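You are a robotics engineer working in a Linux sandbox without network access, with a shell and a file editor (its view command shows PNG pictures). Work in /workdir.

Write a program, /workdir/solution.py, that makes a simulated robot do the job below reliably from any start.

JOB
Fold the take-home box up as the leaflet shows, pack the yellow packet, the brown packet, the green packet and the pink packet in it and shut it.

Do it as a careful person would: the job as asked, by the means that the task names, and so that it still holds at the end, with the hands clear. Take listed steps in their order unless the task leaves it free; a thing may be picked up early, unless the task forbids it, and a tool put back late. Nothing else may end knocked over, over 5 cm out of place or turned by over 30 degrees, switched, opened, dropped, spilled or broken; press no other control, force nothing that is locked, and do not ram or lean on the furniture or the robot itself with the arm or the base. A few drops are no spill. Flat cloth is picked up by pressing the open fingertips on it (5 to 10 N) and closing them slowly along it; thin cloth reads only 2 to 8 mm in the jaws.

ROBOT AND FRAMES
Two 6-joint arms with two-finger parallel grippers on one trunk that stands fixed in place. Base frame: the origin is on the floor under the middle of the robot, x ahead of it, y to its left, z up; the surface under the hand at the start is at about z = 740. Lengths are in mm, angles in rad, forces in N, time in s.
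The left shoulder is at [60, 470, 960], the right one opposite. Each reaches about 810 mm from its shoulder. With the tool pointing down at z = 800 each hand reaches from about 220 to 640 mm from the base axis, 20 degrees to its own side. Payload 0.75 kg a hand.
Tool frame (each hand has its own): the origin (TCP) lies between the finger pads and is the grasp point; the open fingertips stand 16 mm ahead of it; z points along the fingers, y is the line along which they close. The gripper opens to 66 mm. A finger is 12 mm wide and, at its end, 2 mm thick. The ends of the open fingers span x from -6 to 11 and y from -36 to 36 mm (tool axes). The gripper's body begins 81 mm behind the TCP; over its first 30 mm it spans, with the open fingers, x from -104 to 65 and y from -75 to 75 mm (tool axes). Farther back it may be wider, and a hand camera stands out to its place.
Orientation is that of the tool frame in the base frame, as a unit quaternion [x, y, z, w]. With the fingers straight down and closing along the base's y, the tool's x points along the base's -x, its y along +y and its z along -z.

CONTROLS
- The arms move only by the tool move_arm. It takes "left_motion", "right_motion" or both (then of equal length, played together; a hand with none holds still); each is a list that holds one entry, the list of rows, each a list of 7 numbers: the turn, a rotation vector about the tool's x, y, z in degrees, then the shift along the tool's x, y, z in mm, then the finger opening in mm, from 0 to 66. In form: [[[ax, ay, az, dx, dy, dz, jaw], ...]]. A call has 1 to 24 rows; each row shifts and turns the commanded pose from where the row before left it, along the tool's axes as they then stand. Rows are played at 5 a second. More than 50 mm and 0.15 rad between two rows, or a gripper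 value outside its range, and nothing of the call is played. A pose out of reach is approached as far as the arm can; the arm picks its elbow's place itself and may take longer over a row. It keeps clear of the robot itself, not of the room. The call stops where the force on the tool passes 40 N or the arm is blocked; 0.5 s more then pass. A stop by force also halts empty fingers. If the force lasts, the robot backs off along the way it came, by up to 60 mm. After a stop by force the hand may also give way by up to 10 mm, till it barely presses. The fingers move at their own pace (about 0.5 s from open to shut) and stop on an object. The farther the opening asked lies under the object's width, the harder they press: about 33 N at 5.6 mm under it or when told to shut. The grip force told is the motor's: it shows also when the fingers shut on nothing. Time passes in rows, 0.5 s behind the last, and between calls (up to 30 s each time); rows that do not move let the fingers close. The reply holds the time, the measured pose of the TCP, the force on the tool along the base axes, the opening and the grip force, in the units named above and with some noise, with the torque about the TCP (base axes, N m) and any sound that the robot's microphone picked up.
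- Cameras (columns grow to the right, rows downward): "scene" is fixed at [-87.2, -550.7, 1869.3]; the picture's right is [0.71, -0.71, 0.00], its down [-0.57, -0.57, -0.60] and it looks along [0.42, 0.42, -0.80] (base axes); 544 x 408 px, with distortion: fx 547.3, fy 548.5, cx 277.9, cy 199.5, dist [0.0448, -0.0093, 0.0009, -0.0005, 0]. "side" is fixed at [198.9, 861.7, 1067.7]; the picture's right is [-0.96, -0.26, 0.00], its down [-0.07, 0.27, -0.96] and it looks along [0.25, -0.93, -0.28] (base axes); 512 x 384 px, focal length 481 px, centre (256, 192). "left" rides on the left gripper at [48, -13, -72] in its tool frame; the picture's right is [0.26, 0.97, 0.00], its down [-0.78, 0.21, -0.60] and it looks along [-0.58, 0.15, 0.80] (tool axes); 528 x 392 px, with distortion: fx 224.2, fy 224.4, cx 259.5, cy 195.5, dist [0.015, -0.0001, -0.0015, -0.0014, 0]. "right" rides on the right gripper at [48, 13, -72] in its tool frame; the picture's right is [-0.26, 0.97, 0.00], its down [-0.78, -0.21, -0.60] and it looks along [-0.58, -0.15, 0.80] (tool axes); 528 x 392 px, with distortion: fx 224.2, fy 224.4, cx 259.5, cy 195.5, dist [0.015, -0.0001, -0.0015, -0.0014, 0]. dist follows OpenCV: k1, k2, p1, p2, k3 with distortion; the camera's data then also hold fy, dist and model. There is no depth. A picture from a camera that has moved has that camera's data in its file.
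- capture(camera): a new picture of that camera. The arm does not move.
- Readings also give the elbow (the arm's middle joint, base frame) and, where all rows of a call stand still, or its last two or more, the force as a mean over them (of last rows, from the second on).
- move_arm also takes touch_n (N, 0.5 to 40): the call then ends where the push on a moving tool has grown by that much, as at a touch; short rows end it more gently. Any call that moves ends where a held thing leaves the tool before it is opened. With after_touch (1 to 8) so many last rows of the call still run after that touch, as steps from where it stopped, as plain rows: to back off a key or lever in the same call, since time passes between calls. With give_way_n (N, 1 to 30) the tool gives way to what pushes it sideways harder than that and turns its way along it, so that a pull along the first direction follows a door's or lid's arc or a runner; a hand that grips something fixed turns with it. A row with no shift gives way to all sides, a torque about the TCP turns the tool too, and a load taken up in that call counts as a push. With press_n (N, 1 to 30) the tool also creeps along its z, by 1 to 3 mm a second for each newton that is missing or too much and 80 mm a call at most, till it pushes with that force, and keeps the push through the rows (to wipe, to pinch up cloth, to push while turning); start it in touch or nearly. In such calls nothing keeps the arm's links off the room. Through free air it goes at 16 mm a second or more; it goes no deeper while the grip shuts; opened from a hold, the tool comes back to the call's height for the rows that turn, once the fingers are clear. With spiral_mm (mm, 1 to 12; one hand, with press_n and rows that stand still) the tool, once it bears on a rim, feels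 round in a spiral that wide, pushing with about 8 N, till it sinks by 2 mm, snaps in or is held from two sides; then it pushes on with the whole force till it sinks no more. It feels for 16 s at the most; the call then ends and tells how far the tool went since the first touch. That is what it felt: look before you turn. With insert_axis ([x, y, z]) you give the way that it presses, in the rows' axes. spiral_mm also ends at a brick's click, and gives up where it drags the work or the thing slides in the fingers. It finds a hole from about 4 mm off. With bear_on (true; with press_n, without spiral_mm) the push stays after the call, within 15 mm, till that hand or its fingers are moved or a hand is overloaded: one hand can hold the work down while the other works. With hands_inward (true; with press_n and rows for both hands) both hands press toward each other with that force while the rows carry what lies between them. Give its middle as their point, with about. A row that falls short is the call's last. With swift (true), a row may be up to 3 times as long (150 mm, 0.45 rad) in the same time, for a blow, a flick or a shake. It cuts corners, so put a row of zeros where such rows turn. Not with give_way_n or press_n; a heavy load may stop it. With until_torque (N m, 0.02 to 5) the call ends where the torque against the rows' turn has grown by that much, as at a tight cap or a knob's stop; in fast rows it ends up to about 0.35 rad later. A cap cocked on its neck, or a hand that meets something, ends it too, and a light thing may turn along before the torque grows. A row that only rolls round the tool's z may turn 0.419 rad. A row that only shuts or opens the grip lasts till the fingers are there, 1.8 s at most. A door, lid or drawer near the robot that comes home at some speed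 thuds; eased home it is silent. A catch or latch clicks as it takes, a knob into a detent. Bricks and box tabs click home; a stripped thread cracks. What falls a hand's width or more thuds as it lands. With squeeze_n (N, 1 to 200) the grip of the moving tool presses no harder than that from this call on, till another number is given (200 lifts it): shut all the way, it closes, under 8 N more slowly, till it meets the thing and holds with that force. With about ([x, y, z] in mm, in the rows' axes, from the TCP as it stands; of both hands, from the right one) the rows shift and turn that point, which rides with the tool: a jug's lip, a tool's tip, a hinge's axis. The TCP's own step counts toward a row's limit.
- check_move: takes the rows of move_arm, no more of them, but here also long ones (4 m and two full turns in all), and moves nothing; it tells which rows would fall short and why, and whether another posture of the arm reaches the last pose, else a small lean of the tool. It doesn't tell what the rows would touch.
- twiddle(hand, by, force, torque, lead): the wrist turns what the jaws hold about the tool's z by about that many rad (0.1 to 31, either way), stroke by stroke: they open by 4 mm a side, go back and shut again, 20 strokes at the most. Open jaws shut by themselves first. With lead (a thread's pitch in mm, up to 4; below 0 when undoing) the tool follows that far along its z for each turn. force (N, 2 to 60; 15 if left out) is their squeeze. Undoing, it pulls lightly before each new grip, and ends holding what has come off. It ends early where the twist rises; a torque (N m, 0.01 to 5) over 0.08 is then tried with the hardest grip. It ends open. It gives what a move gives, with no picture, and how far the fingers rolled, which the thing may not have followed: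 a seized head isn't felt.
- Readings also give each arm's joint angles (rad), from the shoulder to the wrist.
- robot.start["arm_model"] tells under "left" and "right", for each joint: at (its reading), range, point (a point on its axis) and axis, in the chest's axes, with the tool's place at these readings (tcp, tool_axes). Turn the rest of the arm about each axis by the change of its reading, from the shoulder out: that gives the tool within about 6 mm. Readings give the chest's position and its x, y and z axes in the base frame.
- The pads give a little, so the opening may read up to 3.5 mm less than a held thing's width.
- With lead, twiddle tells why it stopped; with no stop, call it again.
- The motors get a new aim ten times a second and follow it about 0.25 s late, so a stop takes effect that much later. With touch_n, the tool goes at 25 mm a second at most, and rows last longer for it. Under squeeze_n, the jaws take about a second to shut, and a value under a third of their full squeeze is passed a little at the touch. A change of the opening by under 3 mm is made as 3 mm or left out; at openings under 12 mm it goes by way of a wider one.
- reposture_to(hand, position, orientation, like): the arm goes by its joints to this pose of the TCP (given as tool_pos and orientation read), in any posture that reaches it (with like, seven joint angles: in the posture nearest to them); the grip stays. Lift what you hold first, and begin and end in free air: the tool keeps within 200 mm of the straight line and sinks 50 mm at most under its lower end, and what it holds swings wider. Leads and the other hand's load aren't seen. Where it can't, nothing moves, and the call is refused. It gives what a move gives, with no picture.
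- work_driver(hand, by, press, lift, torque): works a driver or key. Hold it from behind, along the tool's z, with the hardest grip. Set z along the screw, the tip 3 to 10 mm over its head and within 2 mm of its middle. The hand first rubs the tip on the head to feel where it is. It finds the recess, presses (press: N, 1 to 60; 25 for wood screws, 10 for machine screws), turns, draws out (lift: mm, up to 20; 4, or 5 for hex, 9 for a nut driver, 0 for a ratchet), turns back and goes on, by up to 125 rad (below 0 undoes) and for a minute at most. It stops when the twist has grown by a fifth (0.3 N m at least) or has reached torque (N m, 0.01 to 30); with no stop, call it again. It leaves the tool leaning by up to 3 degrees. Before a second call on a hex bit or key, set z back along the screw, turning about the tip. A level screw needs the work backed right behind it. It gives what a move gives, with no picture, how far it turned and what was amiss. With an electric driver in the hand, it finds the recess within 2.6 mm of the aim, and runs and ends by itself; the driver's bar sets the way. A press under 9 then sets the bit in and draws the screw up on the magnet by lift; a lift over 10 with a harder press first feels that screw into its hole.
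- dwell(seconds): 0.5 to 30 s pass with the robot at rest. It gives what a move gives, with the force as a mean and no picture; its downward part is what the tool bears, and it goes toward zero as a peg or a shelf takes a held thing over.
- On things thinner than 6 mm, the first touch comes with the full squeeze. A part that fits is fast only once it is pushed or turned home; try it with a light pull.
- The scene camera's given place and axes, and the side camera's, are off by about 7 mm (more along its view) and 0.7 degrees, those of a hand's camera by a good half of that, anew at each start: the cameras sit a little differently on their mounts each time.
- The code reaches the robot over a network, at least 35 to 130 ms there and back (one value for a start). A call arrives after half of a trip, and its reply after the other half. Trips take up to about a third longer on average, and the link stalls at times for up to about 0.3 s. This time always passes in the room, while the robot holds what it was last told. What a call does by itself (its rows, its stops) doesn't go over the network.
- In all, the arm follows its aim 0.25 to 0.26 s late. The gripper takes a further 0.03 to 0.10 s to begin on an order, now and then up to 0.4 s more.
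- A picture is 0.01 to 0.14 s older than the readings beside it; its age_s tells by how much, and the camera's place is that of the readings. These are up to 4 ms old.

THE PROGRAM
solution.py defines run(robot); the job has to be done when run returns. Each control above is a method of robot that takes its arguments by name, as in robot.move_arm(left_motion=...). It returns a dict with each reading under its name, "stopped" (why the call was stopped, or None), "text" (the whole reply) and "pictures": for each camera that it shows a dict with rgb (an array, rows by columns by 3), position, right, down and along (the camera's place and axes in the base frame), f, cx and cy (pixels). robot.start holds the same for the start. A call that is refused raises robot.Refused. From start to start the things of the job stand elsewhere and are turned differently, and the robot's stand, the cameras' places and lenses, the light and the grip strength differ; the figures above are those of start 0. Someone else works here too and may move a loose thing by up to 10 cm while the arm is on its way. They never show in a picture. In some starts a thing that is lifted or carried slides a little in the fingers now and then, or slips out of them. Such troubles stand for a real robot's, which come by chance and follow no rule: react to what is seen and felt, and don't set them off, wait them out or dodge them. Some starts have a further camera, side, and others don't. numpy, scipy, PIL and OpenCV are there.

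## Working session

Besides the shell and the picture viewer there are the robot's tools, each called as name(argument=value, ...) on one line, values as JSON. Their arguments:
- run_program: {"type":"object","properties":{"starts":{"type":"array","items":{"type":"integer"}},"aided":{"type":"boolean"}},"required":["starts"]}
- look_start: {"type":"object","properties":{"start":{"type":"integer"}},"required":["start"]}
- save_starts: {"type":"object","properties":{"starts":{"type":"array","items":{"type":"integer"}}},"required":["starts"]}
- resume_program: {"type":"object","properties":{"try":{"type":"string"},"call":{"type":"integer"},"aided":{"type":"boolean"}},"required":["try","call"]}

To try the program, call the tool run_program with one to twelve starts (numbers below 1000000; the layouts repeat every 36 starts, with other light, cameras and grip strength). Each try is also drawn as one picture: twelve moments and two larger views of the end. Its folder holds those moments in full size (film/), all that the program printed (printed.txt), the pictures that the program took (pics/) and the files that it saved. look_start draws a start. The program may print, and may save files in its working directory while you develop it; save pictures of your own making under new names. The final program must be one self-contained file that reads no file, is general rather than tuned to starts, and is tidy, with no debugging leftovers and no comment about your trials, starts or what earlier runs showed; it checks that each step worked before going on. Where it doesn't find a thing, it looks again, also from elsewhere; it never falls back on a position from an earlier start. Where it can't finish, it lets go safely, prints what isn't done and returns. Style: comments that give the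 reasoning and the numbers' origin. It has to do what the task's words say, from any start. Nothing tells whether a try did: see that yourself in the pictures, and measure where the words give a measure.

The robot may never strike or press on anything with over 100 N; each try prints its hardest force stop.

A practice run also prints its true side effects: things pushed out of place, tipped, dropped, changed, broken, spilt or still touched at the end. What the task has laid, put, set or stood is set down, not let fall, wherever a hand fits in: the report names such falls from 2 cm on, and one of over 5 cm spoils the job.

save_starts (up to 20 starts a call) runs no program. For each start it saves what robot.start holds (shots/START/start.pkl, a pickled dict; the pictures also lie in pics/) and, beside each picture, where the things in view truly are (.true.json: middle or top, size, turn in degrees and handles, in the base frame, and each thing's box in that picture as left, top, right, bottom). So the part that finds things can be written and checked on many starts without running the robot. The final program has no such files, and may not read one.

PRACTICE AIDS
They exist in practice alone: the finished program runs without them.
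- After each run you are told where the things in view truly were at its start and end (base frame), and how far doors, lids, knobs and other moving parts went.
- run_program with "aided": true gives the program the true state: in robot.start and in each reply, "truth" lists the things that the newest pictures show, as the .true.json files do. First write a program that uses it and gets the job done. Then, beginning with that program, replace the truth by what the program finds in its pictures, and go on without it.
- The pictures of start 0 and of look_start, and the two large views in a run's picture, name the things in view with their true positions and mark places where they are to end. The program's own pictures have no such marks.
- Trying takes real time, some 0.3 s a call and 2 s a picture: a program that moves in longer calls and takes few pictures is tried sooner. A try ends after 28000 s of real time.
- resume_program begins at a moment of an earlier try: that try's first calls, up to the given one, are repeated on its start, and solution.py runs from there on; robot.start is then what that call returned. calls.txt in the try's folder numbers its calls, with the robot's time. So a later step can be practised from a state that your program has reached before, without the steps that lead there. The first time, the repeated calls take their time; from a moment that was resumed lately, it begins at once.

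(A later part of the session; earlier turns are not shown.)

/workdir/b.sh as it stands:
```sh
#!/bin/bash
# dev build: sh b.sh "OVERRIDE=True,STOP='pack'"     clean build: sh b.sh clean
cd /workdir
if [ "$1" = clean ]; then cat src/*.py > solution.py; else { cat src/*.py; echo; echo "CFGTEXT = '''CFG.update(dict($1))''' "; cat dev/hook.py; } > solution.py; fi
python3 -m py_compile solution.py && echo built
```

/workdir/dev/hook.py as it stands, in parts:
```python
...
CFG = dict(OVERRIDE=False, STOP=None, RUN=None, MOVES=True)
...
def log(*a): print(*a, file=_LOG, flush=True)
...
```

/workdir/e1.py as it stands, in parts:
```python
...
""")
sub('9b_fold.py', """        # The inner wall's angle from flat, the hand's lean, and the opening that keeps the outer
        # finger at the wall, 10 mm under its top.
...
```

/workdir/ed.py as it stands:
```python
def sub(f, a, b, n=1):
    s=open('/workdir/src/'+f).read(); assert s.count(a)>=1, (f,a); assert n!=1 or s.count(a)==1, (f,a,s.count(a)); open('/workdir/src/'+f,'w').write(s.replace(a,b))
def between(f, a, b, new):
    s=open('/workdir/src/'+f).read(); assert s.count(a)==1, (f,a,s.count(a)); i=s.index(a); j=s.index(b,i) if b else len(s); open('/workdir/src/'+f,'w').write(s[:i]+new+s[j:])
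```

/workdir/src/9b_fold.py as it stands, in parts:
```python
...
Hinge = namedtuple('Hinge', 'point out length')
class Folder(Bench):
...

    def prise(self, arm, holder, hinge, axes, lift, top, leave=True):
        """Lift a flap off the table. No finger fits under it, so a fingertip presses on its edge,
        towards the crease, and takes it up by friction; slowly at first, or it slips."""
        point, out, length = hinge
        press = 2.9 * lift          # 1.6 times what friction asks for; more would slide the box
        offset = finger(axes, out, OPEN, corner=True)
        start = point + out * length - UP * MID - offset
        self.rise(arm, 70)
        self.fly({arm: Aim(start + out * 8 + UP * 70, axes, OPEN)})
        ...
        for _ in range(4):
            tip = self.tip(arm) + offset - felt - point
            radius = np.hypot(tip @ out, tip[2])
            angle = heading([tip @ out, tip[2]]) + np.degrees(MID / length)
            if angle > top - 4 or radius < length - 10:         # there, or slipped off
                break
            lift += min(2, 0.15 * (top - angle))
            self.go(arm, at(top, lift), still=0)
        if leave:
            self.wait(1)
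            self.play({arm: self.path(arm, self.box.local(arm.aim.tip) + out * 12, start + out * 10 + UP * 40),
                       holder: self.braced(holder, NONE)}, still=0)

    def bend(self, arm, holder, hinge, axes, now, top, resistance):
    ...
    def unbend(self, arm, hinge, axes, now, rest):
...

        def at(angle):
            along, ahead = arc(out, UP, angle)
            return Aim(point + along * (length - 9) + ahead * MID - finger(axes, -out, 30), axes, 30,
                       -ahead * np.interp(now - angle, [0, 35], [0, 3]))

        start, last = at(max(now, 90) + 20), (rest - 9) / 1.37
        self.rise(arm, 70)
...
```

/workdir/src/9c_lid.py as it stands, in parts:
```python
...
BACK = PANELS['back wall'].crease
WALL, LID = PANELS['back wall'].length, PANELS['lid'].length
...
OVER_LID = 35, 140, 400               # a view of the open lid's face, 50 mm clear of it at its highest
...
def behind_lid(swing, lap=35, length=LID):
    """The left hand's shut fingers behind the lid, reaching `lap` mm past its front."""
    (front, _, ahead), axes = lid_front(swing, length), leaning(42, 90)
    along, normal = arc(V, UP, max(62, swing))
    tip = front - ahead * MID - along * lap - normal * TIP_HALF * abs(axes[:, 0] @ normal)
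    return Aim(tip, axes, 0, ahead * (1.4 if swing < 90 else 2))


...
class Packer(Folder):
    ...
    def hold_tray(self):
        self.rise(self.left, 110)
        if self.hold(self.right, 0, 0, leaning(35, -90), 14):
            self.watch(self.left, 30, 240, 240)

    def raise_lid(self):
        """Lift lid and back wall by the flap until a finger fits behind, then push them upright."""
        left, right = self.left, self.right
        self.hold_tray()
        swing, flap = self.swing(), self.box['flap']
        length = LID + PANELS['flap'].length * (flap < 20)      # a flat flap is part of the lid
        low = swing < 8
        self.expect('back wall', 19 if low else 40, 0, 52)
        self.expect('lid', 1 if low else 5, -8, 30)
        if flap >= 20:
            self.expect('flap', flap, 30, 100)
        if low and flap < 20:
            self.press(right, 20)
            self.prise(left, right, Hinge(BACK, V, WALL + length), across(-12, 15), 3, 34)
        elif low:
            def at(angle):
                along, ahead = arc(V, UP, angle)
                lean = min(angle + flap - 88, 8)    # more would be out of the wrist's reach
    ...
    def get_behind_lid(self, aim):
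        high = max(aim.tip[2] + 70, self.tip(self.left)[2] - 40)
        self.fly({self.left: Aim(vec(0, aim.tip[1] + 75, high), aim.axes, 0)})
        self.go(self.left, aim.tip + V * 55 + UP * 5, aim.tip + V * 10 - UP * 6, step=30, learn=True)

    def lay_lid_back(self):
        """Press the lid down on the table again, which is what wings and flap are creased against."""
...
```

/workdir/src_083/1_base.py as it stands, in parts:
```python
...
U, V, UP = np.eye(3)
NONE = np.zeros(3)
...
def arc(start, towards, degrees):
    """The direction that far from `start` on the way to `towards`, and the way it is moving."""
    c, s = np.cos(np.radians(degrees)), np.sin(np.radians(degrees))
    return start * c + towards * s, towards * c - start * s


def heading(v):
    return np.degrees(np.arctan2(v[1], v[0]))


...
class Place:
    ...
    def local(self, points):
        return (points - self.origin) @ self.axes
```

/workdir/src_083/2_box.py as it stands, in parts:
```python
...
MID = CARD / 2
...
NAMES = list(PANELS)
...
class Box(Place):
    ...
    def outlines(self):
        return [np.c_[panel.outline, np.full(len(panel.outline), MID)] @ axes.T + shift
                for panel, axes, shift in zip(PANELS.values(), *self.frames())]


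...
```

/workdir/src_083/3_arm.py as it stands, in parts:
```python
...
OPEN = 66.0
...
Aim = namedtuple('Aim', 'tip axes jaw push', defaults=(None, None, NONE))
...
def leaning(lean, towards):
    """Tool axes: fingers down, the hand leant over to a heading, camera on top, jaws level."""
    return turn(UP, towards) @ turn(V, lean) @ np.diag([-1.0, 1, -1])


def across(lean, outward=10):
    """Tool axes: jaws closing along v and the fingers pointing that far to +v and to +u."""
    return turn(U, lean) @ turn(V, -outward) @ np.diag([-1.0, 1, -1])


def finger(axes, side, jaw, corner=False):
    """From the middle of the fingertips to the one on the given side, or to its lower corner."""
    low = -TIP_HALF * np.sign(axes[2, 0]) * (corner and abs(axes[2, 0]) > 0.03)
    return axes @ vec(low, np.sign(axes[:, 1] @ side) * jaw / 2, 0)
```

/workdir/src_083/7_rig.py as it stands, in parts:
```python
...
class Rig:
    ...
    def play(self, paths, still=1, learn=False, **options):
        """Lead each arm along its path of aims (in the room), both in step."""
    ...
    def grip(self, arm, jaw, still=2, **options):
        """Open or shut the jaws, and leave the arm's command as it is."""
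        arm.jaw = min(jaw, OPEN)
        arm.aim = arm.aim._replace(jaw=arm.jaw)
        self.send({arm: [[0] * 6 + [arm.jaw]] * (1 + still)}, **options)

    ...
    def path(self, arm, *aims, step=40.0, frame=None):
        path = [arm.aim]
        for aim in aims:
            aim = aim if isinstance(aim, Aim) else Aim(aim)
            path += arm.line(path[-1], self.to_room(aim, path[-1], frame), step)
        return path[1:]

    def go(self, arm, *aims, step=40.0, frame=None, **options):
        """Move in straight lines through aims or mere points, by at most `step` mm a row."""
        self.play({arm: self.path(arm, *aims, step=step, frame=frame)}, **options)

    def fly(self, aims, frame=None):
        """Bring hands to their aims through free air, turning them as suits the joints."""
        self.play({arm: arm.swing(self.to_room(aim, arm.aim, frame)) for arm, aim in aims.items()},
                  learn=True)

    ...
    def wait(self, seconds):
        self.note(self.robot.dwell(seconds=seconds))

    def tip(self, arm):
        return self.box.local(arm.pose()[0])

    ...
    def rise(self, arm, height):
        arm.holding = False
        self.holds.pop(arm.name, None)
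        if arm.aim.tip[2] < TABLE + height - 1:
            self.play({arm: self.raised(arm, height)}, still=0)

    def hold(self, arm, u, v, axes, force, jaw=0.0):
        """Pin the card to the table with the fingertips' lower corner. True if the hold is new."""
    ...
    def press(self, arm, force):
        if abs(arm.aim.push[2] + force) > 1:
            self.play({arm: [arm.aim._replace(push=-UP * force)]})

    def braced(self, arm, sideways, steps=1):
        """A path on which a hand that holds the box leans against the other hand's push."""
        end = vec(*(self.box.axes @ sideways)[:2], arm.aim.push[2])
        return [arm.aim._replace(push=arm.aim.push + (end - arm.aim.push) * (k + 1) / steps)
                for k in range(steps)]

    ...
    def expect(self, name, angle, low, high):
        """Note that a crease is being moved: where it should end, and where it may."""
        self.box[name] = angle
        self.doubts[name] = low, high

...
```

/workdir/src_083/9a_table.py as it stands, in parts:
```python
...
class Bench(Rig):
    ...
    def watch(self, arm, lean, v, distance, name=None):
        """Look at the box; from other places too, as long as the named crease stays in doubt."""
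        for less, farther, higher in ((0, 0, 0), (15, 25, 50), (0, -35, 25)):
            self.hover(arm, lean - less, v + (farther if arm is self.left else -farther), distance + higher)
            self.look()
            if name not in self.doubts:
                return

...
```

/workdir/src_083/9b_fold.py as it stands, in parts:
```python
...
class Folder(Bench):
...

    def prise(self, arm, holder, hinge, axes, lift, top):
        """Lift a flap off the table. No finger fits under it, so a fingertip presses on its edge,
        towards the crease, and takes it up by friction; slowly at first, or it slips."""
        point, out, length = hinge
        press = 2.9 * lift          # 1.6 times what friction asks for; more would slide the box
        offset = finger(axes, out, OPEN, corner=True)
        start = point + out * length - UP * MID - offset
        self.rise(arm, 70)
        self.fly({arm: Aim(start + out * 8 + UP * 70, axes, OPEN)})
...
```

```bash
cd /workdir && python3 lg.py 086_start134 313 352 | grep -v PACKET | cut -c1-220
```

```text
314 t558 hold:1124 R[0 5 97]d[0 1 1]F[-3 -2 1]w0 T[387 -74 1] ns=90 nbe=86 fs=90 fbe=84 fw=89 wt=81 iw=98 
315 t560 hold:1125 R[1 7 18]d[1 2 0]F[-3 -3 2]w0   
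316 t561 hold:1126 R[-1 4 4]d[-1 0 -2]F[1 3 18]w0   
317 t564 hover:1390 L[-1 292 135]d[-1 -2 1]F[-3 1 1]w64   
  LOOK 319 q=0.66 [388.0 -74.2 0.7] err[1.0 -0.2 0.1] ns=90 nfe=90? nbe=83 fs=90 ffe=90? fbe=82(84) fw=90 wt=84(81) iw=95(98)
320 t565 press:1133 R[-1 5 4]d[-1 1 -2]F[3 2 23]w0   
321 t569 prise:1717 L[6 301 81]d[1 -3 3]F[1 0 2]w64   
322 t571 prise:1718 L[5 303 20]d[0 -1 1]F[1 0 2]w64   
323 t572 prise:1719 L[1 305 8]d[-4 1 -1]F[-3 3 20]w64   
324 t574 prise:1729 L[3 295 8]d[-1 -1 1]F[-7 12 8]w65   
325 t575 prise:1730 L[3 294 9]d[-1 -2 1]F[-6 22 12]w66 R[-1 4 4]d[-1 0 -2]F[1 -3 24]w0 T[387 -75 0]  
326 t579 prise:1735 L[6 289 55]d[2 -3 2]F[-2 10 -1]w66 T[388 -76 0] bw=4 l=9 
327 t581 exp:13 L[0 279 95]d[0 1 1]F[1 -1 2]w64 R[-1 3 4]d[-1 -1 -2]F[2 4 20]w0 T[387 -76 0]  
328 t582 exp:14 L[0 247 120]d[0 0 1]F[0 1 -2]w64   
329 t583 exp:16 L[1 214 146]d[1 0 0]F[1 -1 -3]w64   
330 t584 exp:16 L[0 181 162]d[0 1 -1]F[-3 2 0]w64   
331 t586 exp:16 L[1 146 168]d[1 0 1]F[-3 4 0]w64   
332 t587 exp:16 L[1 116 178]d[1 0 1]F[-3 4 -1]w64   
333 t588 exp:16 L[2 86 180]d[2 0 -1]F[-3 5 0]w64   
334 t589 exp:16 L[2 54 179]d[2 -2 0]F[-4 7 -2]w64   
     MISS 335 left 3 [388 -49 912]
335 t591 exp:16 L[2 24 171]d[2 -2 -1]F[-4 7 -1]w64   
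     MISS 336 left 34 [388 -78 900]
336 t592 exp:16 L[-5 13 156]d[-5 17 -5]F[1 -2 2]w64   
337 t596 exp:17    
338 t599 exp:18 L[1 220 157]d[1 3 -3]F[1 -1 1]w64   
339 t600 exp:19    
340 t604 hover:1390    
  LOOK 342 q=0.68 [388.0 -77.3 0.3] err[1.0 -1.3 0.3] 
STEP x 342
343 t611 press:1133 R[-1 6 5]d[-1 -2 -1]F[0 0 18]w0   
344 t616 lay_lid_back:2124 L[1 262 69]d[1 1 2]F[0 1 2]w0   
345 t619 lay_lid_back:2125 L[-1 262 4]d[-1 -1 1]F[4 -3 20]w0   
346 t623 lay_lid_back:2126    
347 t624 lay_lid_back:2127 L[0 251 63]d[0 -1 -1]F[0 1 -2]w0   
348 t625 hover:1388 L[0 251 74]d[0 -1 -1]F[0 1 -3]w0   
349 t629 hover:1390 L[0 294 134]d[0 0 0]F[5 -2 -2]w66   
  LOOK 351 q=0.66 [387.8 -76.5 0.3] err[0.8 -0.5 0.3] 
STEP y 351
STEP call 351 t629 fold the far wing up 
352 t633 hold:1123 R[0 6 90]d[0 -1 0]F[0 0 -2]w0   
```

```bash
cd /workdir && cat > dev/p2.py <<'EOF'
def exp(self):
    left, right = self.left, self.right
    self.hold_tray()
    self.press(right, 20)
    L = LID + 35
    self.prise(left, right, Hinge(BACK, V, WALL + L), across(-12, 15), 3, 12, False)
    def at(angle, lap, lean, jaw=OPEN, force=1.3, inward=0):
        along, ahead = arc(V, UP, angle)
        edge = BACK + along * (WALL + L)
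        axes = across(lean, 15)
        face = arc(V, UP, max(angle, 86 + lean))[0]
        return Aim(edge - ahead * MID - face * lap - finger(axes, V, jaw), axes, jaw, ahead * force - along * inward)
    self.play({left: self.path(left, at(14, 0, -20, inward=8), at(16, 0, -30, inward=8), at(18, 3, -42, inward=6)), right: self.braced(right, V * 3, 3)})
    self.play({left: self.path(left, at(20, 15, -42, inward=3), at(25, 25, -42)), right: self.braced(right, NONE, 3)})
    self.go(left, at(30, 35, -42))
    for a in range(40, 111, 10):
        self.go(left, at(a, np.interp(a, [30, 60], [35, CFG['LAP']]), min(-42 + max(0, a - 50) * .8, -12)))
    self.wait(3)
    self.go(left, *[at(a, 35, min(-42 + max(0, a - 50) * .8, -12), force=0) for a in (100, 90, 80, 70, 60, 50, 42)])
    self.go(left, self.box.local(left.aim.tip) - left.aim.axes[:, 2] * 70)
    self.expect('back wall', 40, 0, 52); self.expect('lid', 5, -8, 40)
    self.watch(left, *OVER_LID)
    log('STEP x', SPY.n)
    self.lay_lid_back()
    log('STEP y', SPY.n)
    self.stood_up = True
exp(job)
EOF
sh b.sh "RUN='083_start134',CALL=313,MAX=3,STOP='near wing',PRE='p2',LAP=70"; cat lg.py
```

```text
built
import sys,re
# lg.py RUN [from to] : compact log; without range only STEP/LOOK/notes
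run=sys.argv[1]; rng=[int(x) for x in sys.argv[2:4]]; prev={}; n=0; pose=''; arms={}
for l in open(f'/workdir/runs/{run}/log.txt'):
    l=l.rstrip(); m=re.match(r'\s+(\d+)\s+(\d+) (\S+)\s+(.*)',l)
    k=re.match(r'\s*(?:STEP call|LOOK|PACKET|!!|GAP|MISS) (\d+)',l)
    if k: n=int(k[1])
    if m:
        n=int(m[1]); rest=m[4]; a,_,t=rest.partition('T[')
        p=re.match(r'[^\]]*\](/\d+)?',t); ps='T['+p[0] if p else ''
        vals=dict(re.findall(r'(\w+)=(-?\d+)',t)); ch=' '.join(f'{k}={v}' for k,v in vals.items() if abs(int(v)-int(prev.get(k,0)))>=2); 
        for k,v in vals.items():
            if abs(int(v)-int(prev.get(k,0)))>=2: prev[k]=v
        out=[]
        for x in re.findall(r'[LR]\[.*?w\d+',a):
            v=[int(q) for q in re.findall(r'-?\d+',x)]; o=arms.get(x[0])
            if o is None or max(abs(i-j) for i,j in zip(v[:3],o[:3]))>2 or max(abs(i-j) for i,j in zip(v[6:],o[6:]))>4: out.append(x.replace('-0','0')); arms[x[0]]=v
        l=f'{n} t{m[2]} {m[3]} '+' '.join(out)+' '+(ps if ps!=pose else '')+' '+ch+' '+''.join(re.findall(r'P\[.*',rest)); pose=ps
        if not rng: continue
    elif 'LOOK' in l:
        h,_,t=l.partition('err'); e,_,t=t.partition(']')
        its=t.split(); key=[x for x in its if '*' in x or '=' not in x or abs(int(re.match(r'\w+=(-?\d+)',x)[1])-int(arms.get(x.split('=')[0],0)))>=4]
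        for x in key:
            if '=' in x: arms[x.split('=')[0]]=re.match(r'\w+=(-?\d+)',x)[1]
        l=re.sub(r' cpu\S+','',h)+'err'+e+'] '+' '.join(key)
    elif l.startswith('STEP'): l=l.partition('|')[0]
    elif '!!' in l: l=l[:130]
    elif 'PACKET' in l and not rng: continue
    if not rng or rng[0]<=n<=rng[1]: print(l[:220])
```

resume_program(try="083_start134", call=313, aided=true)

```text
start 134: the program ran to its end; ended at 679 s after 71 calls; force stops 0; side effects: take home box lid is still touched; picture: runs/087_start134/film.png
truly, at the start (base frame, mm): take-home box middle [354.0, 75.0, 741.0], turned 5.0 degrees; packet middle [329.0, -146.0, 754.0], turned -90.0 degrees; take-home box inside top [353.0, 77.0, 743.0], turned 5.0 degrees; packet middle [383.0, -187.0, 752.0], turned -91.0 degrees; packet middle [438.0, -243.0, 752.0], turned 90.0 degrees; packet middle [558.0, -193.0, 752.0], turned -85.0 degrees; take-home box front wall middle [364.0, -33.0, 741.0], turned to -0.0 degrees (shut 90.0, open 0.0); take-home box left side middle [241.0, 65.0, 741.0], turned to 0.0 degrees (shut 90.0, open 0.0); take-home box back wall middle [344.0, 183.0, 741.0], turned to -0.0 degrees (shut 90.0, open 0.0); take-home box right side middle [466.0, 85.0, 741.0], turned to 0.0 degrees (shut 90.0, open 0.0); take-home box wall top middle [366.0, -58.0, 741.0], turned to -0.0 degrees (shut 90.0, open 0.0); take-home box left front ear middle [251.0, -45.0, 741.0], turned to -0.0 degrees (shut 90.0, open 0.0); take-home box left back ear middle [231.0, 172.0, 741.0], turned to 0.0 degrees (shut 90.0, open 0.0); take-home box inner wall middle [368.0, -82.0, 741.0], turned to -0.0 degrees (shut 90.0, open 0.0); take-home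 box right front ear middle [476.0, -24.0, 741.0], turned to -0.0 degrees (shut 90.0, open 0.0); take-home box right back ear middle [456.0, 193.0, 741.0], turned to 0.0 degrees (shut 90.0, open 0.0)
truly, at the end (base frame, mm): take-home box middle [387.0, -77.0, 742.0], turned 1.0 degrees; packet middle [284.0, -208.0, 752.0], turned -46.0 degrees; take-home box inside top [387.0, -76.0, 743.0], turned 1.0 degrees; packet middle [429.0, -224.0, 752.0], turned -165.0 degrees; packet middle [432.0, -292.0, 752.0], turned -180.0 degrees; packet middle [558.0, -193.0, 752.0], turned -85.0 degrees; take-home box lid middle [383.0, 134.0, 741.0], turned to 0.1 degrees (shut 90.0, open 0.0); take-home box back wall middle [385.0, 31.0, 741.0], turned to -0.1 degrees (shut 90.0, open 0.0); take-home box right lid wing middle [470.0, 138.0, 758.0], turned to 91.7 degrees (shut 90.0, open 0.0); take-home box left lid wing middle [280.0, 135.0, 742.0], turned to 0.2 degrees (shut 90.0, open 0.0); take-home box lid flap middle [381.0, 232.0, 742.0], turned to 0.6 degrees (shut 90.0, open 0.0); take-home box right back ear middle [453.0, 10.0, 763.0], turned to 84.3 degrees (shut 90.0, open 0.0); take-home box left back ear middle [318.0, 7.0, 763.0], turned to 85.4 degrees (shut 90.0, open 0.0); take-home box right side middle [478.0, -76.0, 763.0], turned to 90.0 degrees (shut 90.0, open 0.0); take-home box left side middle [295.0, -79.0, 763.0], turned to 89.9 degrees (shut 90.0, open 0.0); take-home box inner wall middle [388.0, -157.0, 764.0], turned to 97.7 degrees (shut 90.0, open 0.0)
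truly, parts that move: take-home box front wall turns from 90 (shut) to 0 (open) degrees: -0 at the start, -0 to 89.4 on the way, 89.4 at the end; take-home box left side turns from 90 (shut) to 0 (open) degrees: 0 at the start, 0 to 90 on the way, 89.9 at the end; take-home box back wall turns from 90 (shut) to 0 (open) degrees: -0 at the start, -0.1 to 3.9 on the way, -0.1 at the end; take-home box right side turns from 90 (shut) to 0 (open) degrees: 0 at the start, 0 to 90 on the way, 90 at the end; take-home box wall top turns from 90 (shut) to 0 (open) degrees: -0 at the start, -0 to 81.2 on the way, 81.2 at the end; take-home box left front ear turns from 90 (shut) to 0 (open) degrees: -0 at the start, -0 to -0 on the way, -0 at the end; take-home box left back ear turns from 90 (shut) to 0 (open) degrees: 0 at the start, 0 to 85.5 on the way, 85.4 at the end; take-home box inner wall turns from 90 (shut) to 0 (open) degrees: -0 at the start, -0 to 97.7 on the way, 97.7 at the end
STOPPED by hook
calls 384 t679 steps 22 last: fold the near wing up | T[387 -77 1] ns=90 nfe=90 nbe=85 fs=90 ffe=90 fbe=84 fw=89 wt=81 iw=98 fwg=92
```

```bash
cd /workdir && grep -v PACKET runs/087_start134/log.txt | sed -n 12,90p | cut -c1-200
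```

```text
   326  579 prise:1735           L[6 289 54]d[1 -3 0]F[-2 11 -1]w66 R[-1 4 4]d[-1 -1 -2]F[2 -5 23]w0 T[387 -75 0] ns=90 nbe=86 fs=90 fbe=84 fw=89 wt=81 iw=98 bw=4 l=9 
   327  581 exp:13               L[-4 284 95]d[-4 -6 1]F[1 -1 2]w64 R[-1 4 4]d[-1 -1 -2]F[0 -1 22]w0 T[387 -76 0] ns=90 nbe=86 fs=90 fbe=84 fw=89 wt=81 iw=98 
   328  582 exp:14               L[-1 263 108]d[-1 -1 1]F[0 1 -2]w64 R[-1 3 4]d[-1 -1 -2]F[1 1 21]w0 T[387 -76 0] ns=90 nbe=86 fs=90 fbe=84 fw=89 wt=81 iw=98 
   329  583 exp:15               L[-1 247 118]d[-1 0 -0]F[1 1 -3]w64 R[-1 3 4]d[-1 -1 -2]F[2 2 22]w0 T[387 -76 0] ns=90 nbe=86 fs=90 fbe=84 fw=89 wt=81 iw=98 
   330  584 exp:17               L[-0 215 145]d[-0 0 0]F[1 -0 -3]w64 R[-1 4 4]d[-1 -1 -2]F[1 2 21]w0 T[387 -76 0] ns=90 nbe=86 fs=90 fbe=84 fw=89 wt=81 iw=98 
   331  586 exp:17               L[-1 182 163]d[-1 1 0]F[-2 3 -0]w64 R[-1 4 4]d[-1 -1 -2]F[1 2 21]w0 T[387 -76 0] ns=90 nbe=86 fs=90 fbe=84 fw=89 wt=81 iw=98 
   332  587 exp:17               L[1 146 167]d[1 -0 -1]F[-3 3 0]w64 R[-1 4 4]d[-1 -1 -2]F[2 2 21]w0 T[387 -76 0] ns=90 nbe=86 fs=90 fbe=84 fw=89 wt=81 iw=98 
   333  588 exp:17               L[2 116 176]d[2 -1 -0]F[-2 4 -0]w64 R[-1 4 4]d[-1 -1 -2]F[2 3 22]w0 T[387 -76 0] ns=90 nbe=86 fs=90 fbe=84 fw=89 wt=81 iw=98 
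   334  589 exp:17               L[2 85 180]d[2 -1 -0]F[-3 5 -0]w64 R[-1 4 4]d[-1 -1 -2]F[2 2 21]w0 T[387 -76 0] ns=90 nbe=86 fs=90 fbe=84 fw=89 wt=81 iw=98 
   335  590 exp:17               L[2 53 180]d[2 -3 0]F[-3 6 -1]w64 R[-1 4 4]d[-1 -1 -2]F[1 3 22]w0 T[387 -76 0] ns=90 nbe=86 fs=90 fbe=84 fw=89 wt=81 iw=98 
   336  591 exp:17               L[1 24 176]d[1 -2 -2]F[-3 7 -1]w64 R[-1 4 4]d[-1 -1 -2]F[1 3 22]w0 T[387 -76 0] ns=90 nbe=86 fs=90 fbe=84 fw=89 wt=81 iw=98 
   337  592 exp:17               L[1 -6 168]d[1 -3 -2]F[-4 8 -1]w64 R[-1 4 4]d[-1 -1 -2]F[0 3 22]w0 T[387 -76 0] ns=90 nbe=86 fs=90 fbe=84 fw=89 wt=81 iw=98 
   338  596 exp:18               L[-0 -6 168]d[-0 -3 -2]F[-3 7 -1]w64 R[-1 4 4]d[-1 -1 -2]F[1 1 21]w0 T[387 -76 0] ns=90 nbe=86 fs=90 fbe=84 fw=89 wt=81 iw=98 
   339  599 exp:19               L[2 217 160]d[2 0 0]F[1 -0 1]w64 R[-1 4 4]d[-1 -1 -2]F[1 1 21]w0 T[387 -76 0] ns=90 nbe=86 fs=90 fbe=84 fw=89 wt=81 iw=98 
   340  600 exp:20               R[-1 4 4]d[-1 -1 -2]F[1 1 22]w0 T[387 -76 1] ns=90 nbe=86 fs=90 fbe=84 fw=89 wt=81 iw=98 
   341  604 hover:1390           R[-1 4 4]d[-1 -1 -2]F[0 2 21]w0 T[387 -76 1] ns=90 nbe=86 fs=90 fbe=84 fw=89 wt=81 iw=98 
  LOOK 343 q=0.69 cpu4.1 [387.9 -77.0 0.5] err[0.9 -1.0 -0.1] ns=90 nfe=90? nbe=84 fs=90 ffe=90? fbe=82 fw=90 wt=84(81) iw=95(98) bw=1 l=-1 
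STEP x 343
   344  610 press:1133           R[-1 7 5]d[-1 -1 -1]F[1 3 17]w0 T[387 -76 1] ns=90 nbe=86 fs=90 fbe=84 fw=89 wt=81 iw=98 
   345  614 lay_lid_back:2124    L[1 261 69]d[1 -0 2]F[0 -1 2]w0 R[-1 6 5]d[-1 -1 -1]F[1 1 17]w0 T[387 -76 1] ns=90 nbe=86 fs=90 fbe=84 fw=89 wt=81 iw=98 
   346  618 lay_lid_back:2125    L[-0 263 4]d[-0 -0 1]F[5 -3 18]w0 R[-1 6 5]d[-1 -1 -1]F[2 3 14]w0 T[387 -76 1] ns=90 nbe=86 fs=90 fbe=84 fw=89 wt=81 iw=98 
   347  621 lay_lid_back:2126    L[-0 263 3]d[-0 0 0]F[6 -4 17]w0 R[-1 6 5]d[-1 -1 -1]F[2 2 16]w0 T[387 -76 0] ns=90 nbe=86 fs=90 fw=89 wt=81 iw=98 
   348  623 lay_lid_back:2127    L[1 252 64]d[1 0 0]F[-0 -0 -3]w0 R[-1 7 5]d[-1 -1 -1]F[-1 2 18]w0 T[387 -76 1] ns=90 nbe=86 fs=90 fbe=84 fw=89 wt=81 iw=98 
   349  624 hover:1388           L[0 251 75]d[0 -1 0]F[0 1 -3]w0 R[-1 7 5]d[-1 -1 -1]F[0 0 17]w0 T[387 -76 1] ns=90 nbe=86 fs=90 fbe=84 fw=89 wt=81 iw=98 
   350  628 hover:1390           L[1 294 132]d[1 0 -2]F[4 -2 -1]w66 R[-1 6 5]d[-1 -1 -1]F[-1 1 17]w0 T[387 -76 1] ns=90 nbe=86 fs=90 fbe=84 fw=89 wt=81 iw=98 
  LOOK 352 q=0.67 cpu2.0 [387.9 -76.3 0.6] err[0.9 -0.3 -0.0] ns=90 nfe=90? nbe=83 fs=90 ffe=90? fbe=82 fw=90 wt=84(81) iw=95(98) bw=1 l=-1 
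STEP y 352
STEP call 352 t628 fold the far wing up | T[387 -76 1] ns=90 nbe=86 fs=90 fbe=84 fw=89 wt=81 iw=98
   353  632 hold:1123            L[1 294 134]d[0 0 -1]F[3 -1 -1]w66 R[0 6 87]d[0 -1 -3]F[0 0 -3]w0 T[387 -76 1] ns=90 nbe=86 fs=90 fbe=84 fw=89 wt=81 iw=98 
   354  634 hold:1124            L[0 294 134]d[-0 1 -0]F[2 -1 -2]w66 R[1 201 90]d[1 -3 -3]F[-5 -8 0]w0 T[387 -76 0] ns=90 nbe=86 fs=90 fbe=84 wt=81 
   355  636 hold:1125            L[0 294 134]d[-0 1 -0]F[2 -1 -2]w66 R[1 204 20]d[1 0 2]F[-3 -5 2]w0 T[387 -76 0] ns=90 nbe=86 fs=90 fbe=84 iw=98 
   356  638 hold:1126            L[0 294 134]d[-0 1 -0]F[3 -1 -1]w66 R[2 204 4]d[2 -0 -2]F[7 12 20]w0 T[387 -76 0] ns=90 nbe=86 fs=90 fbe=84 iw=98 
  LOOK 358 q=0.63 cpu0.1 [387.4 -76.6 0.6] err[0.4 -0.6 0.1] ns=90 nfe=90? nbe=83(86) fs=90 ffe=90? fbe=81(84) fw=90? wt=84? iw=95(98) 
   359  639 press:1133           L[1 294 134]d[0 1 0]F[1 -2 -2]w66 R[2 204 5]d[1 -0 -1]F[3 7 24]w0 T[387 -76 1] ns=90 nbe=86 fs=90 fbe=84 iw=98 
   360  641 prise:1717           L[96 217 78]d[-0 0 1]F[-5 2 0]w66 R[2 204 5]d[2 -1 -1]F[3 8 22]w0 T[387 -76 1] ns=90 nbe=86 fs=90 fbe=84 
   361  643 prise:1718           L[97 214 16]d[1 -2 -0]F[-5 2 2]w66 R[2 204 5]d[2 -1 -1]F[2 7 22]w0 T[387 -76 1] ns=90 nbe=86 fs=90 fbe=84 
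   362  644 prise:1719           L[95 217 7]d[-2 1 0]F[-1 4 16]w65 R[2 203 5]d[2 -1 -1]F[5 9 23]w0 T[387 -76 0] ns=90 nbe=86 fs=90 fbe=84 
   363  646 prise:1729           L[92 217 7]d[3 1 1]F[14 -2 9]w66 R[2 204 5]d[1 -1 -1]F[5 9 24]w0 T[387 -76 0] ns=90 nbe=86 fs=90 fbe=84 
   364  647 prise:1730           L[89 219 7]d[0 2 0]F[27 -3 6]w66 R[2 204 5]d[1 -0 -1]F[-8 8 24]w0 T[387 -76 0] ns=90 nbe=86 fs=90 fbe=84 
   365  651 prise:1735           L[75 219 35]d[-6 3 7]F[17 4 8]w66 R[1 203 4]d[1 -1 -2]F[-7 9 22]w0 T[387 -77 1] ns=90 nbe=85 fs=90 fbe=84 iw=98 fwg=54 
   366  653 prise:1745           L[74 219 35]d[-8 2 7]F[16 5 8]w66 R[1 203 4]d[1 -1 -2]F[-8 9 24]w0 T[387 -77 1] ns=90 nbe=85 fs=90 fbe=84 iw=98 fwg=56 
   367  654 prise:1746           L[96 217 45]d[-2 1 -1]F[-0 1 -3]w66 R[1 203 5]d[0 -2 -1]F[-2 -0 22]w0 T[386 -77 1] ns=90 nbe=85 fs=90 fbe=84 fwg=27 
   368  655 hover:1388           L[97 218 74]d[-2 1 -1]F[-1 -0 -2]w66 R[1 202 4]d[0 -2 -2]F[-1 -0 23]w0 T[386 -78 1] ns=90 nbe=85 fs=90 fbe=84 fwg=27 
   369  658 hover:1390           L[-2 313 113]d[-2 0 -0]F[5 -2 -2]w66 R[1 203 4]d[0 -2 -1]F[-1 -2 23]w0 T[386 -78 1] ns=90 nbe=85 fs=90 fbe=84 iw=98 fwg=27 
  LOOK 371 q=0.62 cpu0.2 [386.8 -77.5 0.7] err[0.8 0.5 -0.1] ns=90 nfe=90? nbe=83(85) fs=90 ffe=90? fbe=81(84) fw=90? wt=84? iw=95(98) fwg=21(27) 
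STEP call 371 t658 fold the far wing up | T[386 -78 1] ns=90 nbe=85 fs=90 fbe=84 iw=98 fwg=27
   372  659 press:1133           L[-2 314 113]d[-3 1 -1]F[4 -2 -2]w66 R[2 204 5]d[0 -1 -1]F[4 4 19]w0 T[386 -78 1] ns=90 nbe=85 fs=90 fbe=84 iw=98 fwg=27 
   373  662 bend:1772            L[94 234 70]d[-1 -1 1]F[-4 3 1]w66 R[3 203 5]d[1 -2 -1]F[2 4 21]w0 T[386 -78 1] ns=90 nbe=85 fs=90 fbe=84 fwg=27 
   374  664 bend:1773            L[93 233 10]d[-0 -1 0]F[-2 2 1]w66 R[3 203 5]d[1 -2 -1]F[4 3 21]w0 T[386 -78 1] ns=90 nbe=85 fs=90 fbe=84 fwg=27 
   375  665 bend:1774            L[84 236 7]d[-3 1 -3]F[7 2 6]w66 R[2 203 4]d[1 -2 -2]F[-5 2 23]w0 T[386 -78 1] ns=90 nbe=85 fs=90 fbe=84 iw=98 fwg=27 
   376  669 bend:1778            L[58 238 17]d[-3 -1 -3]F[7 -2 4]w16 R[1 204 4]d[-1 -2 -2]F[-5 3 21]w0 T[387 -77 1] ns=90 nbe=85 fs=90 fbe=84 iw=98 fwg=155 
   377  670 bend:1788            L[57 239 15]d[-2 0 -3]F[7 -2 -0]w16 R[1 204 4]d[-1 -2 -2]F[-4 3 20]w0 T[387 -77 1] ns=90 nbe=85 fs=90 fbe=84 iw=98 fwg=158 
   378  671 bend:1788            L[56 238 15]d[-2 -1 -2]F[9 -4 1]w16 R[1 204 4]d[-1 -2 -2]F[-5 3 21]w0 T[387 -77 1] ns=90 nbe=85 fs=90 fbe=84 iw=98 fwg=158 
   379  674 bend:1791            L[56 238 16]d[-3 -1 -1]F[7 -2 -0]w16 R[1 204 5]d[-0 -1 -1]F[-5 3 22]w0 T[387 -77 1] ns=90 nbe=85 fs=90 fbe=84 iw=98 fwg=158 
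   380  676 bend:1795            L[90 239 68]d[-0 0 -2]F[0 -1 -3]w16 R[1 203 3]d[-1 -2 -3]F[-1 2 20]w0 T[387 -77 1] ns=90 nbe=85 fs=90 fbe=84 fwg=92 
   381  677 hover:1388           L[91 239 74]d[1 -0 -1]F[-1 0 -2]w16 R[1 203 3]d[-1 -2 -3]F[1 1 21]w0 T[387 -77 1] ns=90 nbe=85 fs=90 fbe=84 fwg=92 
   382  679 hover:1390           L[-1 312 112]d[-1 -0 -1]F[4 -1 -2]w64 R[1 203 3]d[-0 -2 -3]F[0 2 21]w0 T[387 -77 1] ns=90 nbe=85 fs=90 fbe=84 iw=98 fwg=92 
  LOOK 384 q=0.63 cpu0.2 [387.4 -77.5 1.1] err[0.4 -0.5 0.0] ns=90 nfe=90? nbe=83 fs=90 ffe=90? fbe=81(84) fw=90? wt=84? iw=95(98) fwg=90 
STEP call 384 t679 fold the near wing up | T[387 -77 1] ns=90 nbe=85 fs=90 fbe=84 iw=98 fwg=92
>> STOPPED by hook
>> calls 384 t679 steps 22 last: fold the near wing up | T[387 -77 1] ns=90 nfe=90 nbe=85 fs=90 ffe=90 fbe=84 fw=89 wt=81 iw=98 fwg=92
```

```bash
cd /workdir && cat > e.py <<'EOF'
from ed import sub, between
sub('9b_fold.py', 'def prise(self, arm, holder, hinge, axes, lift, top, leave=True):', 'def prise(self, arm, holder, hinge, axes, lift, top):')
sub('9b_fold.py', '''        if leave:
            self.wait(1)
            self.play({arm: self.path(arm, self.box.local(arm.aim.tip) + out * 12, start + out * 10 + UP * 40),
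                       holder: self.braced(holder, NONE)}, still=0)
''', '''        self.wait(1)
        self.play({arm: self.path(arm, self.box.local(arm.aim.tip) + out * 12, start + out * 10 + UP * 40),
                   holder: self.braced(holder, NONE)}, still=0)
''')
sub('9c_lid.py', '''        low = swing < 8
        self.expect('back wall', 19 if low else 40, 0, 52)
        self.expect('lid', 1 if low else 5, -8, 30)
''', '''        height = WALL * np.sin(np.radians(self.box['back wall'])) + length * np.sin(np.radians(swing))
        low = height < 16
        self.expect('back wall', 19 if low else 40, 0, 52)
        self.expect('lid', 1 if low else 5, -8, 30)
''')
sub('9c_lid.py', '''            def at(angle):
                return behind_lid(angle, length=length)

            self.get_behind_lid(at(swing))
            self.go(left, *[at(angle) for angle in np.arange(swing + 2, 111, 6)], at(110))
''', '''            start = np.degrees(np.arcsin(height / (WALL + length)))

            def at(angle):
                lap = np.interp(angle, [start, 30, 65, 90], [min(35, height - 8), 35, 35, 35 + length - LID])
                aim = behind_lid(angle, lap, length)
                return aim._replace(push=aim.push - V * np.interp(angle, [10, 25], [3, 0]))

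            self.get_behind_lid(at(start)._replace(push=NONE))
            self.go(left, at(start), *[at(angle) for angle in np.arange(start + 2, 111, 6)], at(110))
''')
sub('9c_lid.py', '''aim.tip + V * 10 - UP * 6, step''', '''aim.tip + V * 10 - UP * min(6, aim.tip[2] - 6), step''')
EOF
python3 e.py; sh b.sh "RUN='083_start134',CALL=313,MAX=3,STOP='pack'"
```

```text
built
```

resume_program(try="083_start134", call=313, aided=true)

```text
start 134: the program ran to its end; ended at 817 s after 147 calls; force stops 0; side effects: none; picture: runs/088_start134/film.png
truly, at the start (base frame, mm): take-home box middle [354.0, 75.0, 741.0], turned 5.0 degrees; packet middle [329.0, -146.0, 754.0], turned -90.0 degrees; take-home box inside top [353.0, 77.0, 743.0], turned 5.0 degrees; packet middle [383.0, -187.0, 752.0], turned -91.0 degrees; packet middle [438.0, -243.0, 752.0], turned 90.0 degrees; packet middle [558.0, -193.0, 752.0], turned -85.0 degrees; take-home box front wall middle [364.0, -33.0, 741.0], turned to -0.0 degrees (shut 90.0, open 0.0); take-home box left side middle [241.0, 65.0, 741.0], turned to 0.0 degrees (shut 90.0, open 0.0); take-home box back wall middle [344.0, 183.0, 741.0], turned to -0.0 degrees (shut 90.0, open 0.0); take-home box right side middle [466.0, 85.0, 741.0], turned to 0.0 degrees (shut 90.0, open 0.0); take-home box wall top middle [366.0, -58.0, 741.0], turned to -0.0 degrees (shut 90.0, open 0.0); take-home box left front ear middle [251.0, -45.0, 741.0], turned to -0.0 degrees (shut 90.0, open 0.0); take-home box left back ear middle [231.0, 172.0, 741.0], turned to 0.0 degrees (shut 90.0, open 0.0); take-home box inner wall middle [368.0, -82.0, 741.0], turned to -0.0 degrees (shut 90.0, open 0.0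); take-home box right front ear middle [476.0, -24.0, 741.0], turned to -0.0 degrees (shut 90.0, open 0.0); take-home box right back ear middle [456.0, 193.0, 741.0], turned to 0.0 degrees (shut 90.0, open 0.0)
truly, at the end (base frame, mm): take-home box middle [386.0, -79.0, 741.0], turned 0.0 degrees; packet middle [284.0, -208.0, 752.0], turned -46.0 degrees; take-home box inside top [386.0, -78.0, 743.0], turned 0.0 degrees; packet middle [429.0, -224.0, 752.0], turned -165.0 degrees; packet middle [432.0, -292.0, 752.0], turned -180.0 degrees; packet middle [558.0, -193.0, 752.0], turned -85.0 degrees; take-home box lid flap middle [385.0, 153.0, 891.0], turned to 56.2 degrees (shut 90.0, open 0.0); take-home box wall top middle [387.0, -163.0, 785.0], turned to 81.3 degrees (shut 90.0, open 0.0); take-home box inner wall middle [387.0, -159.0, 764.0], turned to 97.6 degrees (shut 90.0, open 0.0); take-home box front wall middle [387.0, -166.0, 763.0], turned to 89.4 degrees (shut 90.0, open 0.0); take-home box right side middle [478.0, -79.0, 763.0], turned to 89.9 degrees (shut 90.0, open 0.0); take-home box left side middle [295.0, -80.0, 763.0], turned to 89.9 degrees (shut 90.0, open 0.0); take-home box lid middle [385.0, 103.0, 813.0], turned to 32.8 degrees (shut 90.0, open 0.0); take-home box right lid wing middle [472.0, 93.0, 827.0], turned to 89.7 degrees (shut 90.0, open 0.0); take-home box right back ear middle [453.0, 6.0, 763.0], turned to 84.6 degrees (shut 90.0, open 0.0); take-home box left back ear middle [319.0, 5.0, 763.0], turned to 85.7 degrees (shut 90.0, open 0.0)
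truly, parts that move: take-home box front wall turns from 90 (shut) to 0 (open) degrees: -0 at the start, -0 to 89.4 on the way, 89.4 at the end; take-home box left side turns from 90 (shut) to 0 (open) degrees: 0 at the start, 0 to 90 on the way, 89.9 at the end; take-home box back wall turns from 90 (shut) to 0 (open) degrees: -0 at the start, -0 to 41.7 on the way, 15.2 at the end; take-home box right side turns from 90 (shut) to 0 (open) degrees: 0 at the start, 0 to 90 on the way, 89.9 at the end; take-home box wall top turns from 90 (shut) to 0 (open) degrees: -0 at the start, -0 to 81.3 on the way, 81.3 at the end; take-home box left front ear turns from 90 (shut) to 0 (open) degrees: -0 at the start, -0 to -0 on the way, -0 at the end; take-home box left back ear turns from 90 (shut) to 0 (open) degrees: 0 at the start, 0 to 104.6 on the way, 85.7 at the end; take-home box inner wall turns from 90 (shut) to 0 (open) degrees: -0 at the start, -0 to 97.7 on the way, 97.6 at the end
STOPPED by hook
calls 460 t816 steps 31 last: pack the yellow packet | T[386 -79 -4] ns=90 nfe=90 nbe=86 fs=90 ffe=90 fbe=85 fw=89 wt=81 iw=98 bw=15 l=33 nwg=90 fwg=90 fl=56
```

```bash
cd /workdir && python3 lg.py 088_start134 325 372 | grep -v PACKET | cut -c1-200; python3 lg.py 088_start134 | tail -32
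```

```text
325 t575 prise:1730 L[4 294 9]d[0 -2 1]F[-6 19 6]w66 R[-1 4 4]d[-1 0 -2]F[1 -3 23]w0 T[387 -75 0]  
326 t579 prise:1735 L[4 256 133]d[-1 -7 2]F[0 4 -2]w64 T[387 -75 1] bw=9 l=27 fl=2 
327 t580 prise:1744    
328 t582 prise:1745 L[5 304 50]d[0 -2 1]F[1 -1 2]w64 R[-1 4 4]d[-1 -1 -2]F[2 3 23]w0 T[387 -75 0] l=6 
329 t583 hover:1388 L[6 306 75]d[1 0 0]F[1 1 -2]w64   
330 t587 hover:1390    
  LOOK 332 q=0.69 [388.1 -76.7 0.5] err[1.1 -1.7 0.2] bw=5(0)
STEP call 332 t587 stand the back wall up 
333 t591 press:1133 R[-1 6 5]d[-1 -1 -1]F[0 2 14]w0   
334 t593 get_behind_lid:2115    
335 t596 get_behind_lid:2116 L[0 332 8]d[0 -3 2]F[-3 2 2]w0   
336 t601 raise_lid:2107 L[2 48 165]d[2 2 -2]F[-3 6 1]w0 T[387 -77 0] bw=34 l=85 
337 t603 raise_lid:2108    
338 t606 raise_lid:2109 L[0 255 130]d[0 1 1]F[0 0 2]w0  bw=14 l=41 
339 t607 raise_lid:2110    
340 t609 hover:1390    
  LOOK 342 q=0.53 [387.8 -77.8 0.3] err[0.8 -0.8 -0.0] bw=22(14)* l=32(41)*
STEP call 342 t609 lay the lid back 
343 t622 lay_lid_back:2128 L[0 168 199]d[0 -1 2]F[-3 5 0]w0   
344 t625 lay_lid_back:2129 L[-3 263 4]d[-3 0 1]F[0 1 19]w0   
345 t629 lay_lid_back:2130    
346 t630 lay_lid_back:2131 L[-2 250 64]d[-2 -1 0]F[0 1 -3]w0 R[-1 7 4]d[-2 -2 -2]F[-1 0 19]w0  bw=3 l=6 
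347 t631 hover:1388 L[-2 250 75]d[-2 -2 0]F[0 1 -3]w0   
348 t635 hover:1390 L[0 293 135]d[0 -1 1]F[4 -2 -1]w65   
  LOOK 350 q=0.64 [387.7 -77.1 0.3] err[0.7 -0.1 0.0] bw=3 l=6
STEP call 350 t635 fold the far wing up 
351 t639 hold:1123 R[0 7 88]d[-1 -1 -2]F[0 0 -2]w0   
352 t642 hold:1124 R[2 201 95]d[1 -3 0]F[-5 -7 0]w0   
353 t643 hold:1125 R[3 204 20]d[3 0 2]F[-1 -2 2]w0   
354 t645 hold:1126 R[1 203 3]d[1 -1 -2]F[7 9 19]w0 T[387 -77 0]/4  
  LOOK 356 q=0.62 [388.6 -77.3 0.6] err[1.6 -0.3 0.3] l=1
357 t647 press:1133 R[2 204 5]d[1 -1 -1]F[10 18 23]w0   
358 t649 prise:1717 L[97 215 76]d[1 -1 0]F[-5 2 1]w65   
359 t650 prise:1718 L[96 214 18]d[0 -1 1]F[-1 1 2]w65   
360 t652 prise:1719 L[93 218 7]d[-3 2 0]F[-5 3 11]w64   
361 t653 prise:1729 L[92 218 7]d[3 2 0]F[14 -2 10]w66 R[1 203 4]d[1 -2 -2]F[9 13 24]w0   
362 t654 prise:1730 L[89 219 7]d[1 4 0]F[22 0 9]w66 R[1 203 5]d[1 -1 -1]F[-12 5 22]w0 T[387 -78 0]/4  
363 t658 prise:1735 L[77 219 34]d[-4 4 5]F[19 2 7]w66  fwg=50 
364 t660 prise:1744    
365 t662 prise:1745 L[98 217 43]d[-1 2 -3]F[0 1 -2]w65 R[0 202 4]d[0 -2 -2]F[7 11 23]w0  fwg=24 
366 t663 hover:1388 L[97 217 73]d[-1 2 -2]F[-1 -1 -2]w65   
367 t665 hover:1390 L[-1 314 112]d[-1 2 -1]F[3 -1 -2]w65 R[0 201 4]d[0 -3 -2]F[2 5 21]w0 T[386 -78 0]/4  
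  LOOK 369 q=0.54 [387.7 -78.3 0.9] err[1.7 -0.3 0.6] bw=-1(3) fwg=16(24)*
370 t669 hover:1390 L[2 313 177]d[2 -1 -1]F[0 1 -3]w65   
  LOOK 372 q=0.61 [386.0 -78.2 0.9] err[-0.0 -0.2 0.5] fwg=16(24)*
STEP call 313 t556 stand the back wall up 
  LOOK 319 q=0.65 [388.0 -74.2 0.7] err[1.0 -0.2 0.1] ns=90 nfe=90? nbe=83 fs=90 ffe=90? fbe=82(84) fw=90 wt=84(81) iw=95(98)
  LOOK 332 q=0.69 [388.1 -76.7 0.5] err[1.1 -1.7 0.2] bw=5(0)
STEP call 332 t587 stand the back wall up 
  LOOK 342 q=0.53 [387.8 -77.8 0.3] err[0.8 -0.8 -0.0] bw=22(14)* l=32(41)*
STEP call 342 t609 lay the lid back 
  LOOK 350 q=0.64 [387.7 -77.1 0.3] err[0.7 -0.1 0.0] bw=3 l=6
STEP call 350 t635 fold the far wing up 
  LOOK 356 q=0.62 [388.6 -77.3 0.6] err[1.6 -0.3 0.3] l=1
  LOOK 369 q=0.54 [387.7 -78.3 0.9] err[1.7 -0.3 0.6] bw=-1(3) fwg=16(24)*
  LOOK 372 q=0.61 [386.0 -78.2 0.9] err[-0.0 -0.2 0.5] fwg=16(24)*
  LOOK 375 q=0.66 [387.7 -78.5 0.6] err[1.7 -0.5 0.3] fwg=27(24)
STEP call 375 t671 fold the far wing up 
  LOOK 386 q=0.67 [387.7 -78.4 1.1] err[0.7 -0.4 0.4] fwg=87(90)
STEP call 386 t690 fold the near wing up 
  LOOK 399 q=0.67 [387.8 -79.0 0.5] err[0.8 0.0 0.2] nwg=36(39)
STEP call 399 t711 fold the near wing up 
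  LOOK 411 q=0.65 [387.7 -78.8 0.5] err[0.7 0.2 0.3] nwg=89
STEP call 411 t732 fold the flap up 
  LOOK 424 q=0.67 [387.8 -77.7 0.4] err[0.8 1.3 0.1] fl=38(35)
STEP call 424 t756 fold the flap up 
  LOOK 439 q=0.66 [387.8 -77.4 0.4] err[0.8 1.6 0.1] fl=58
STEP call 439 t782 raise the lid 
  LOOK 446 q=0.67 [387.2 -77.9 0.2] err[0.2 1.1 -0.2] bw=5
  LOOK 455 q=0.67 [387.2 -80.0 0.3] err[1.2 -1.0 -0.0] bw=18(15) l=30(33)
STEP call 455 t810 look into the tray 
  LOOK 460 q=0.63 [386.8 -79.1 0.4] err[0.8 -0.1 0.0] 
STEP call 460 t816 pack the yellow packet 
>> STOPPED by hook
>> calls 460 t816 steps 31 last: pack the yellow packet | T[386 -79 -4] ns=90 nfe=90 nbe=86 fs=90 ffe=90 fbe=85 fw=89 wt=81 iw=98 bw=15 l=33 nwg=90 fwg=90 fl=56
```

```bash
cd /workdir && cat > dev/p2.py <<'EOF'
def exp(self):
    left, right = self.left, self.right
    self.rise(left, 110)
    self.hold(right, 0, 25, leaning(35, -90), 20)
    self.watch(left, 30, 240, 240)
    L = WALL + LID + 35
    self.prise(left, right, Hinge(BACK, V, L), across(-12, 15), 2.4, 32)
    self.expect('lid', 6, 0, 20)
    self.watch(left, 30, 240, 240)
    edge = self.box.local(self.box.outlines()[NAMES.index('flap')][2:].mean(0))
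    start = heading((edge - BACK)[1:])
    log('start', start, edge)
    def at(angle, jaw=0, pull=0, lap=18):
        along, ahead = arc(V, UP, angle)
        lean = np.clip(angle - 90, -45, -8)
        axes = across(lean, 10)
        return Aim(BACK + along * L - ahead * MID * (jaw > 0) - arc(V, UP, 90 + lean)[0] * lap - finger(axes, V, jaw), axes, jaw, ahead * 1.3 + along * pull)
    a = at(start, 60, lap=min(18, (edge[2] - 6) * 1.4))._replace(push=NONE)
    self.fly({left: a._replace(tip=a.tip + V * 25 + UP * 50)})
    self.go(left, a.tip + V * 22, step=20, learn=True)
    self.go(left, a, at(start + 4, 60, -3), at(20, 45, -2, 22), at(30, 24, -1, 24), at(36, 8, 0, 25))
    self.go(left, at(36, 0, 0, 25), still=3)
    self.play({left: self.path(left, at(36, 0, 4, 25), at(36, 0, 8, 25)), right: self.braced(right, -V * 3, 2)})
    for a in range(45, 96, 10):
        self.play({left: self.path(left, at(min(a, 92), 0, np.interp(a, [45, 90], [8, 5]), 25)), right: self.braced(right, -V * 3 * (a < 70))})
    self.wait(3)
    self.go(left, *[at(a, 0, 0, 25)._replace(push=NONE) for a in (92, 80, 70, 60, 50)])
    self.grip(left, 40)
    self.go(left, self.box.local(left.aim.tip) - left.aim.axes[:, 2] * 55)
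    self.expect('back wall', 45, 0, 60); self.expect('lid', 5, -8, 40)
    self.watch(left, *OVER_LID)
    log('STEP x', SPY.n)
    self.hold_tray = lambda: None
    self.lay_lid_back()
    del self.hold_tray
    log('STEP y', SPY.n)
    self.stood_up = True
exp(job)
EOF
sh b.sh "RUN='083_start134',CALL=313,MAX=3,STOP='pack',PRE='p2'"
```

```text
built
```

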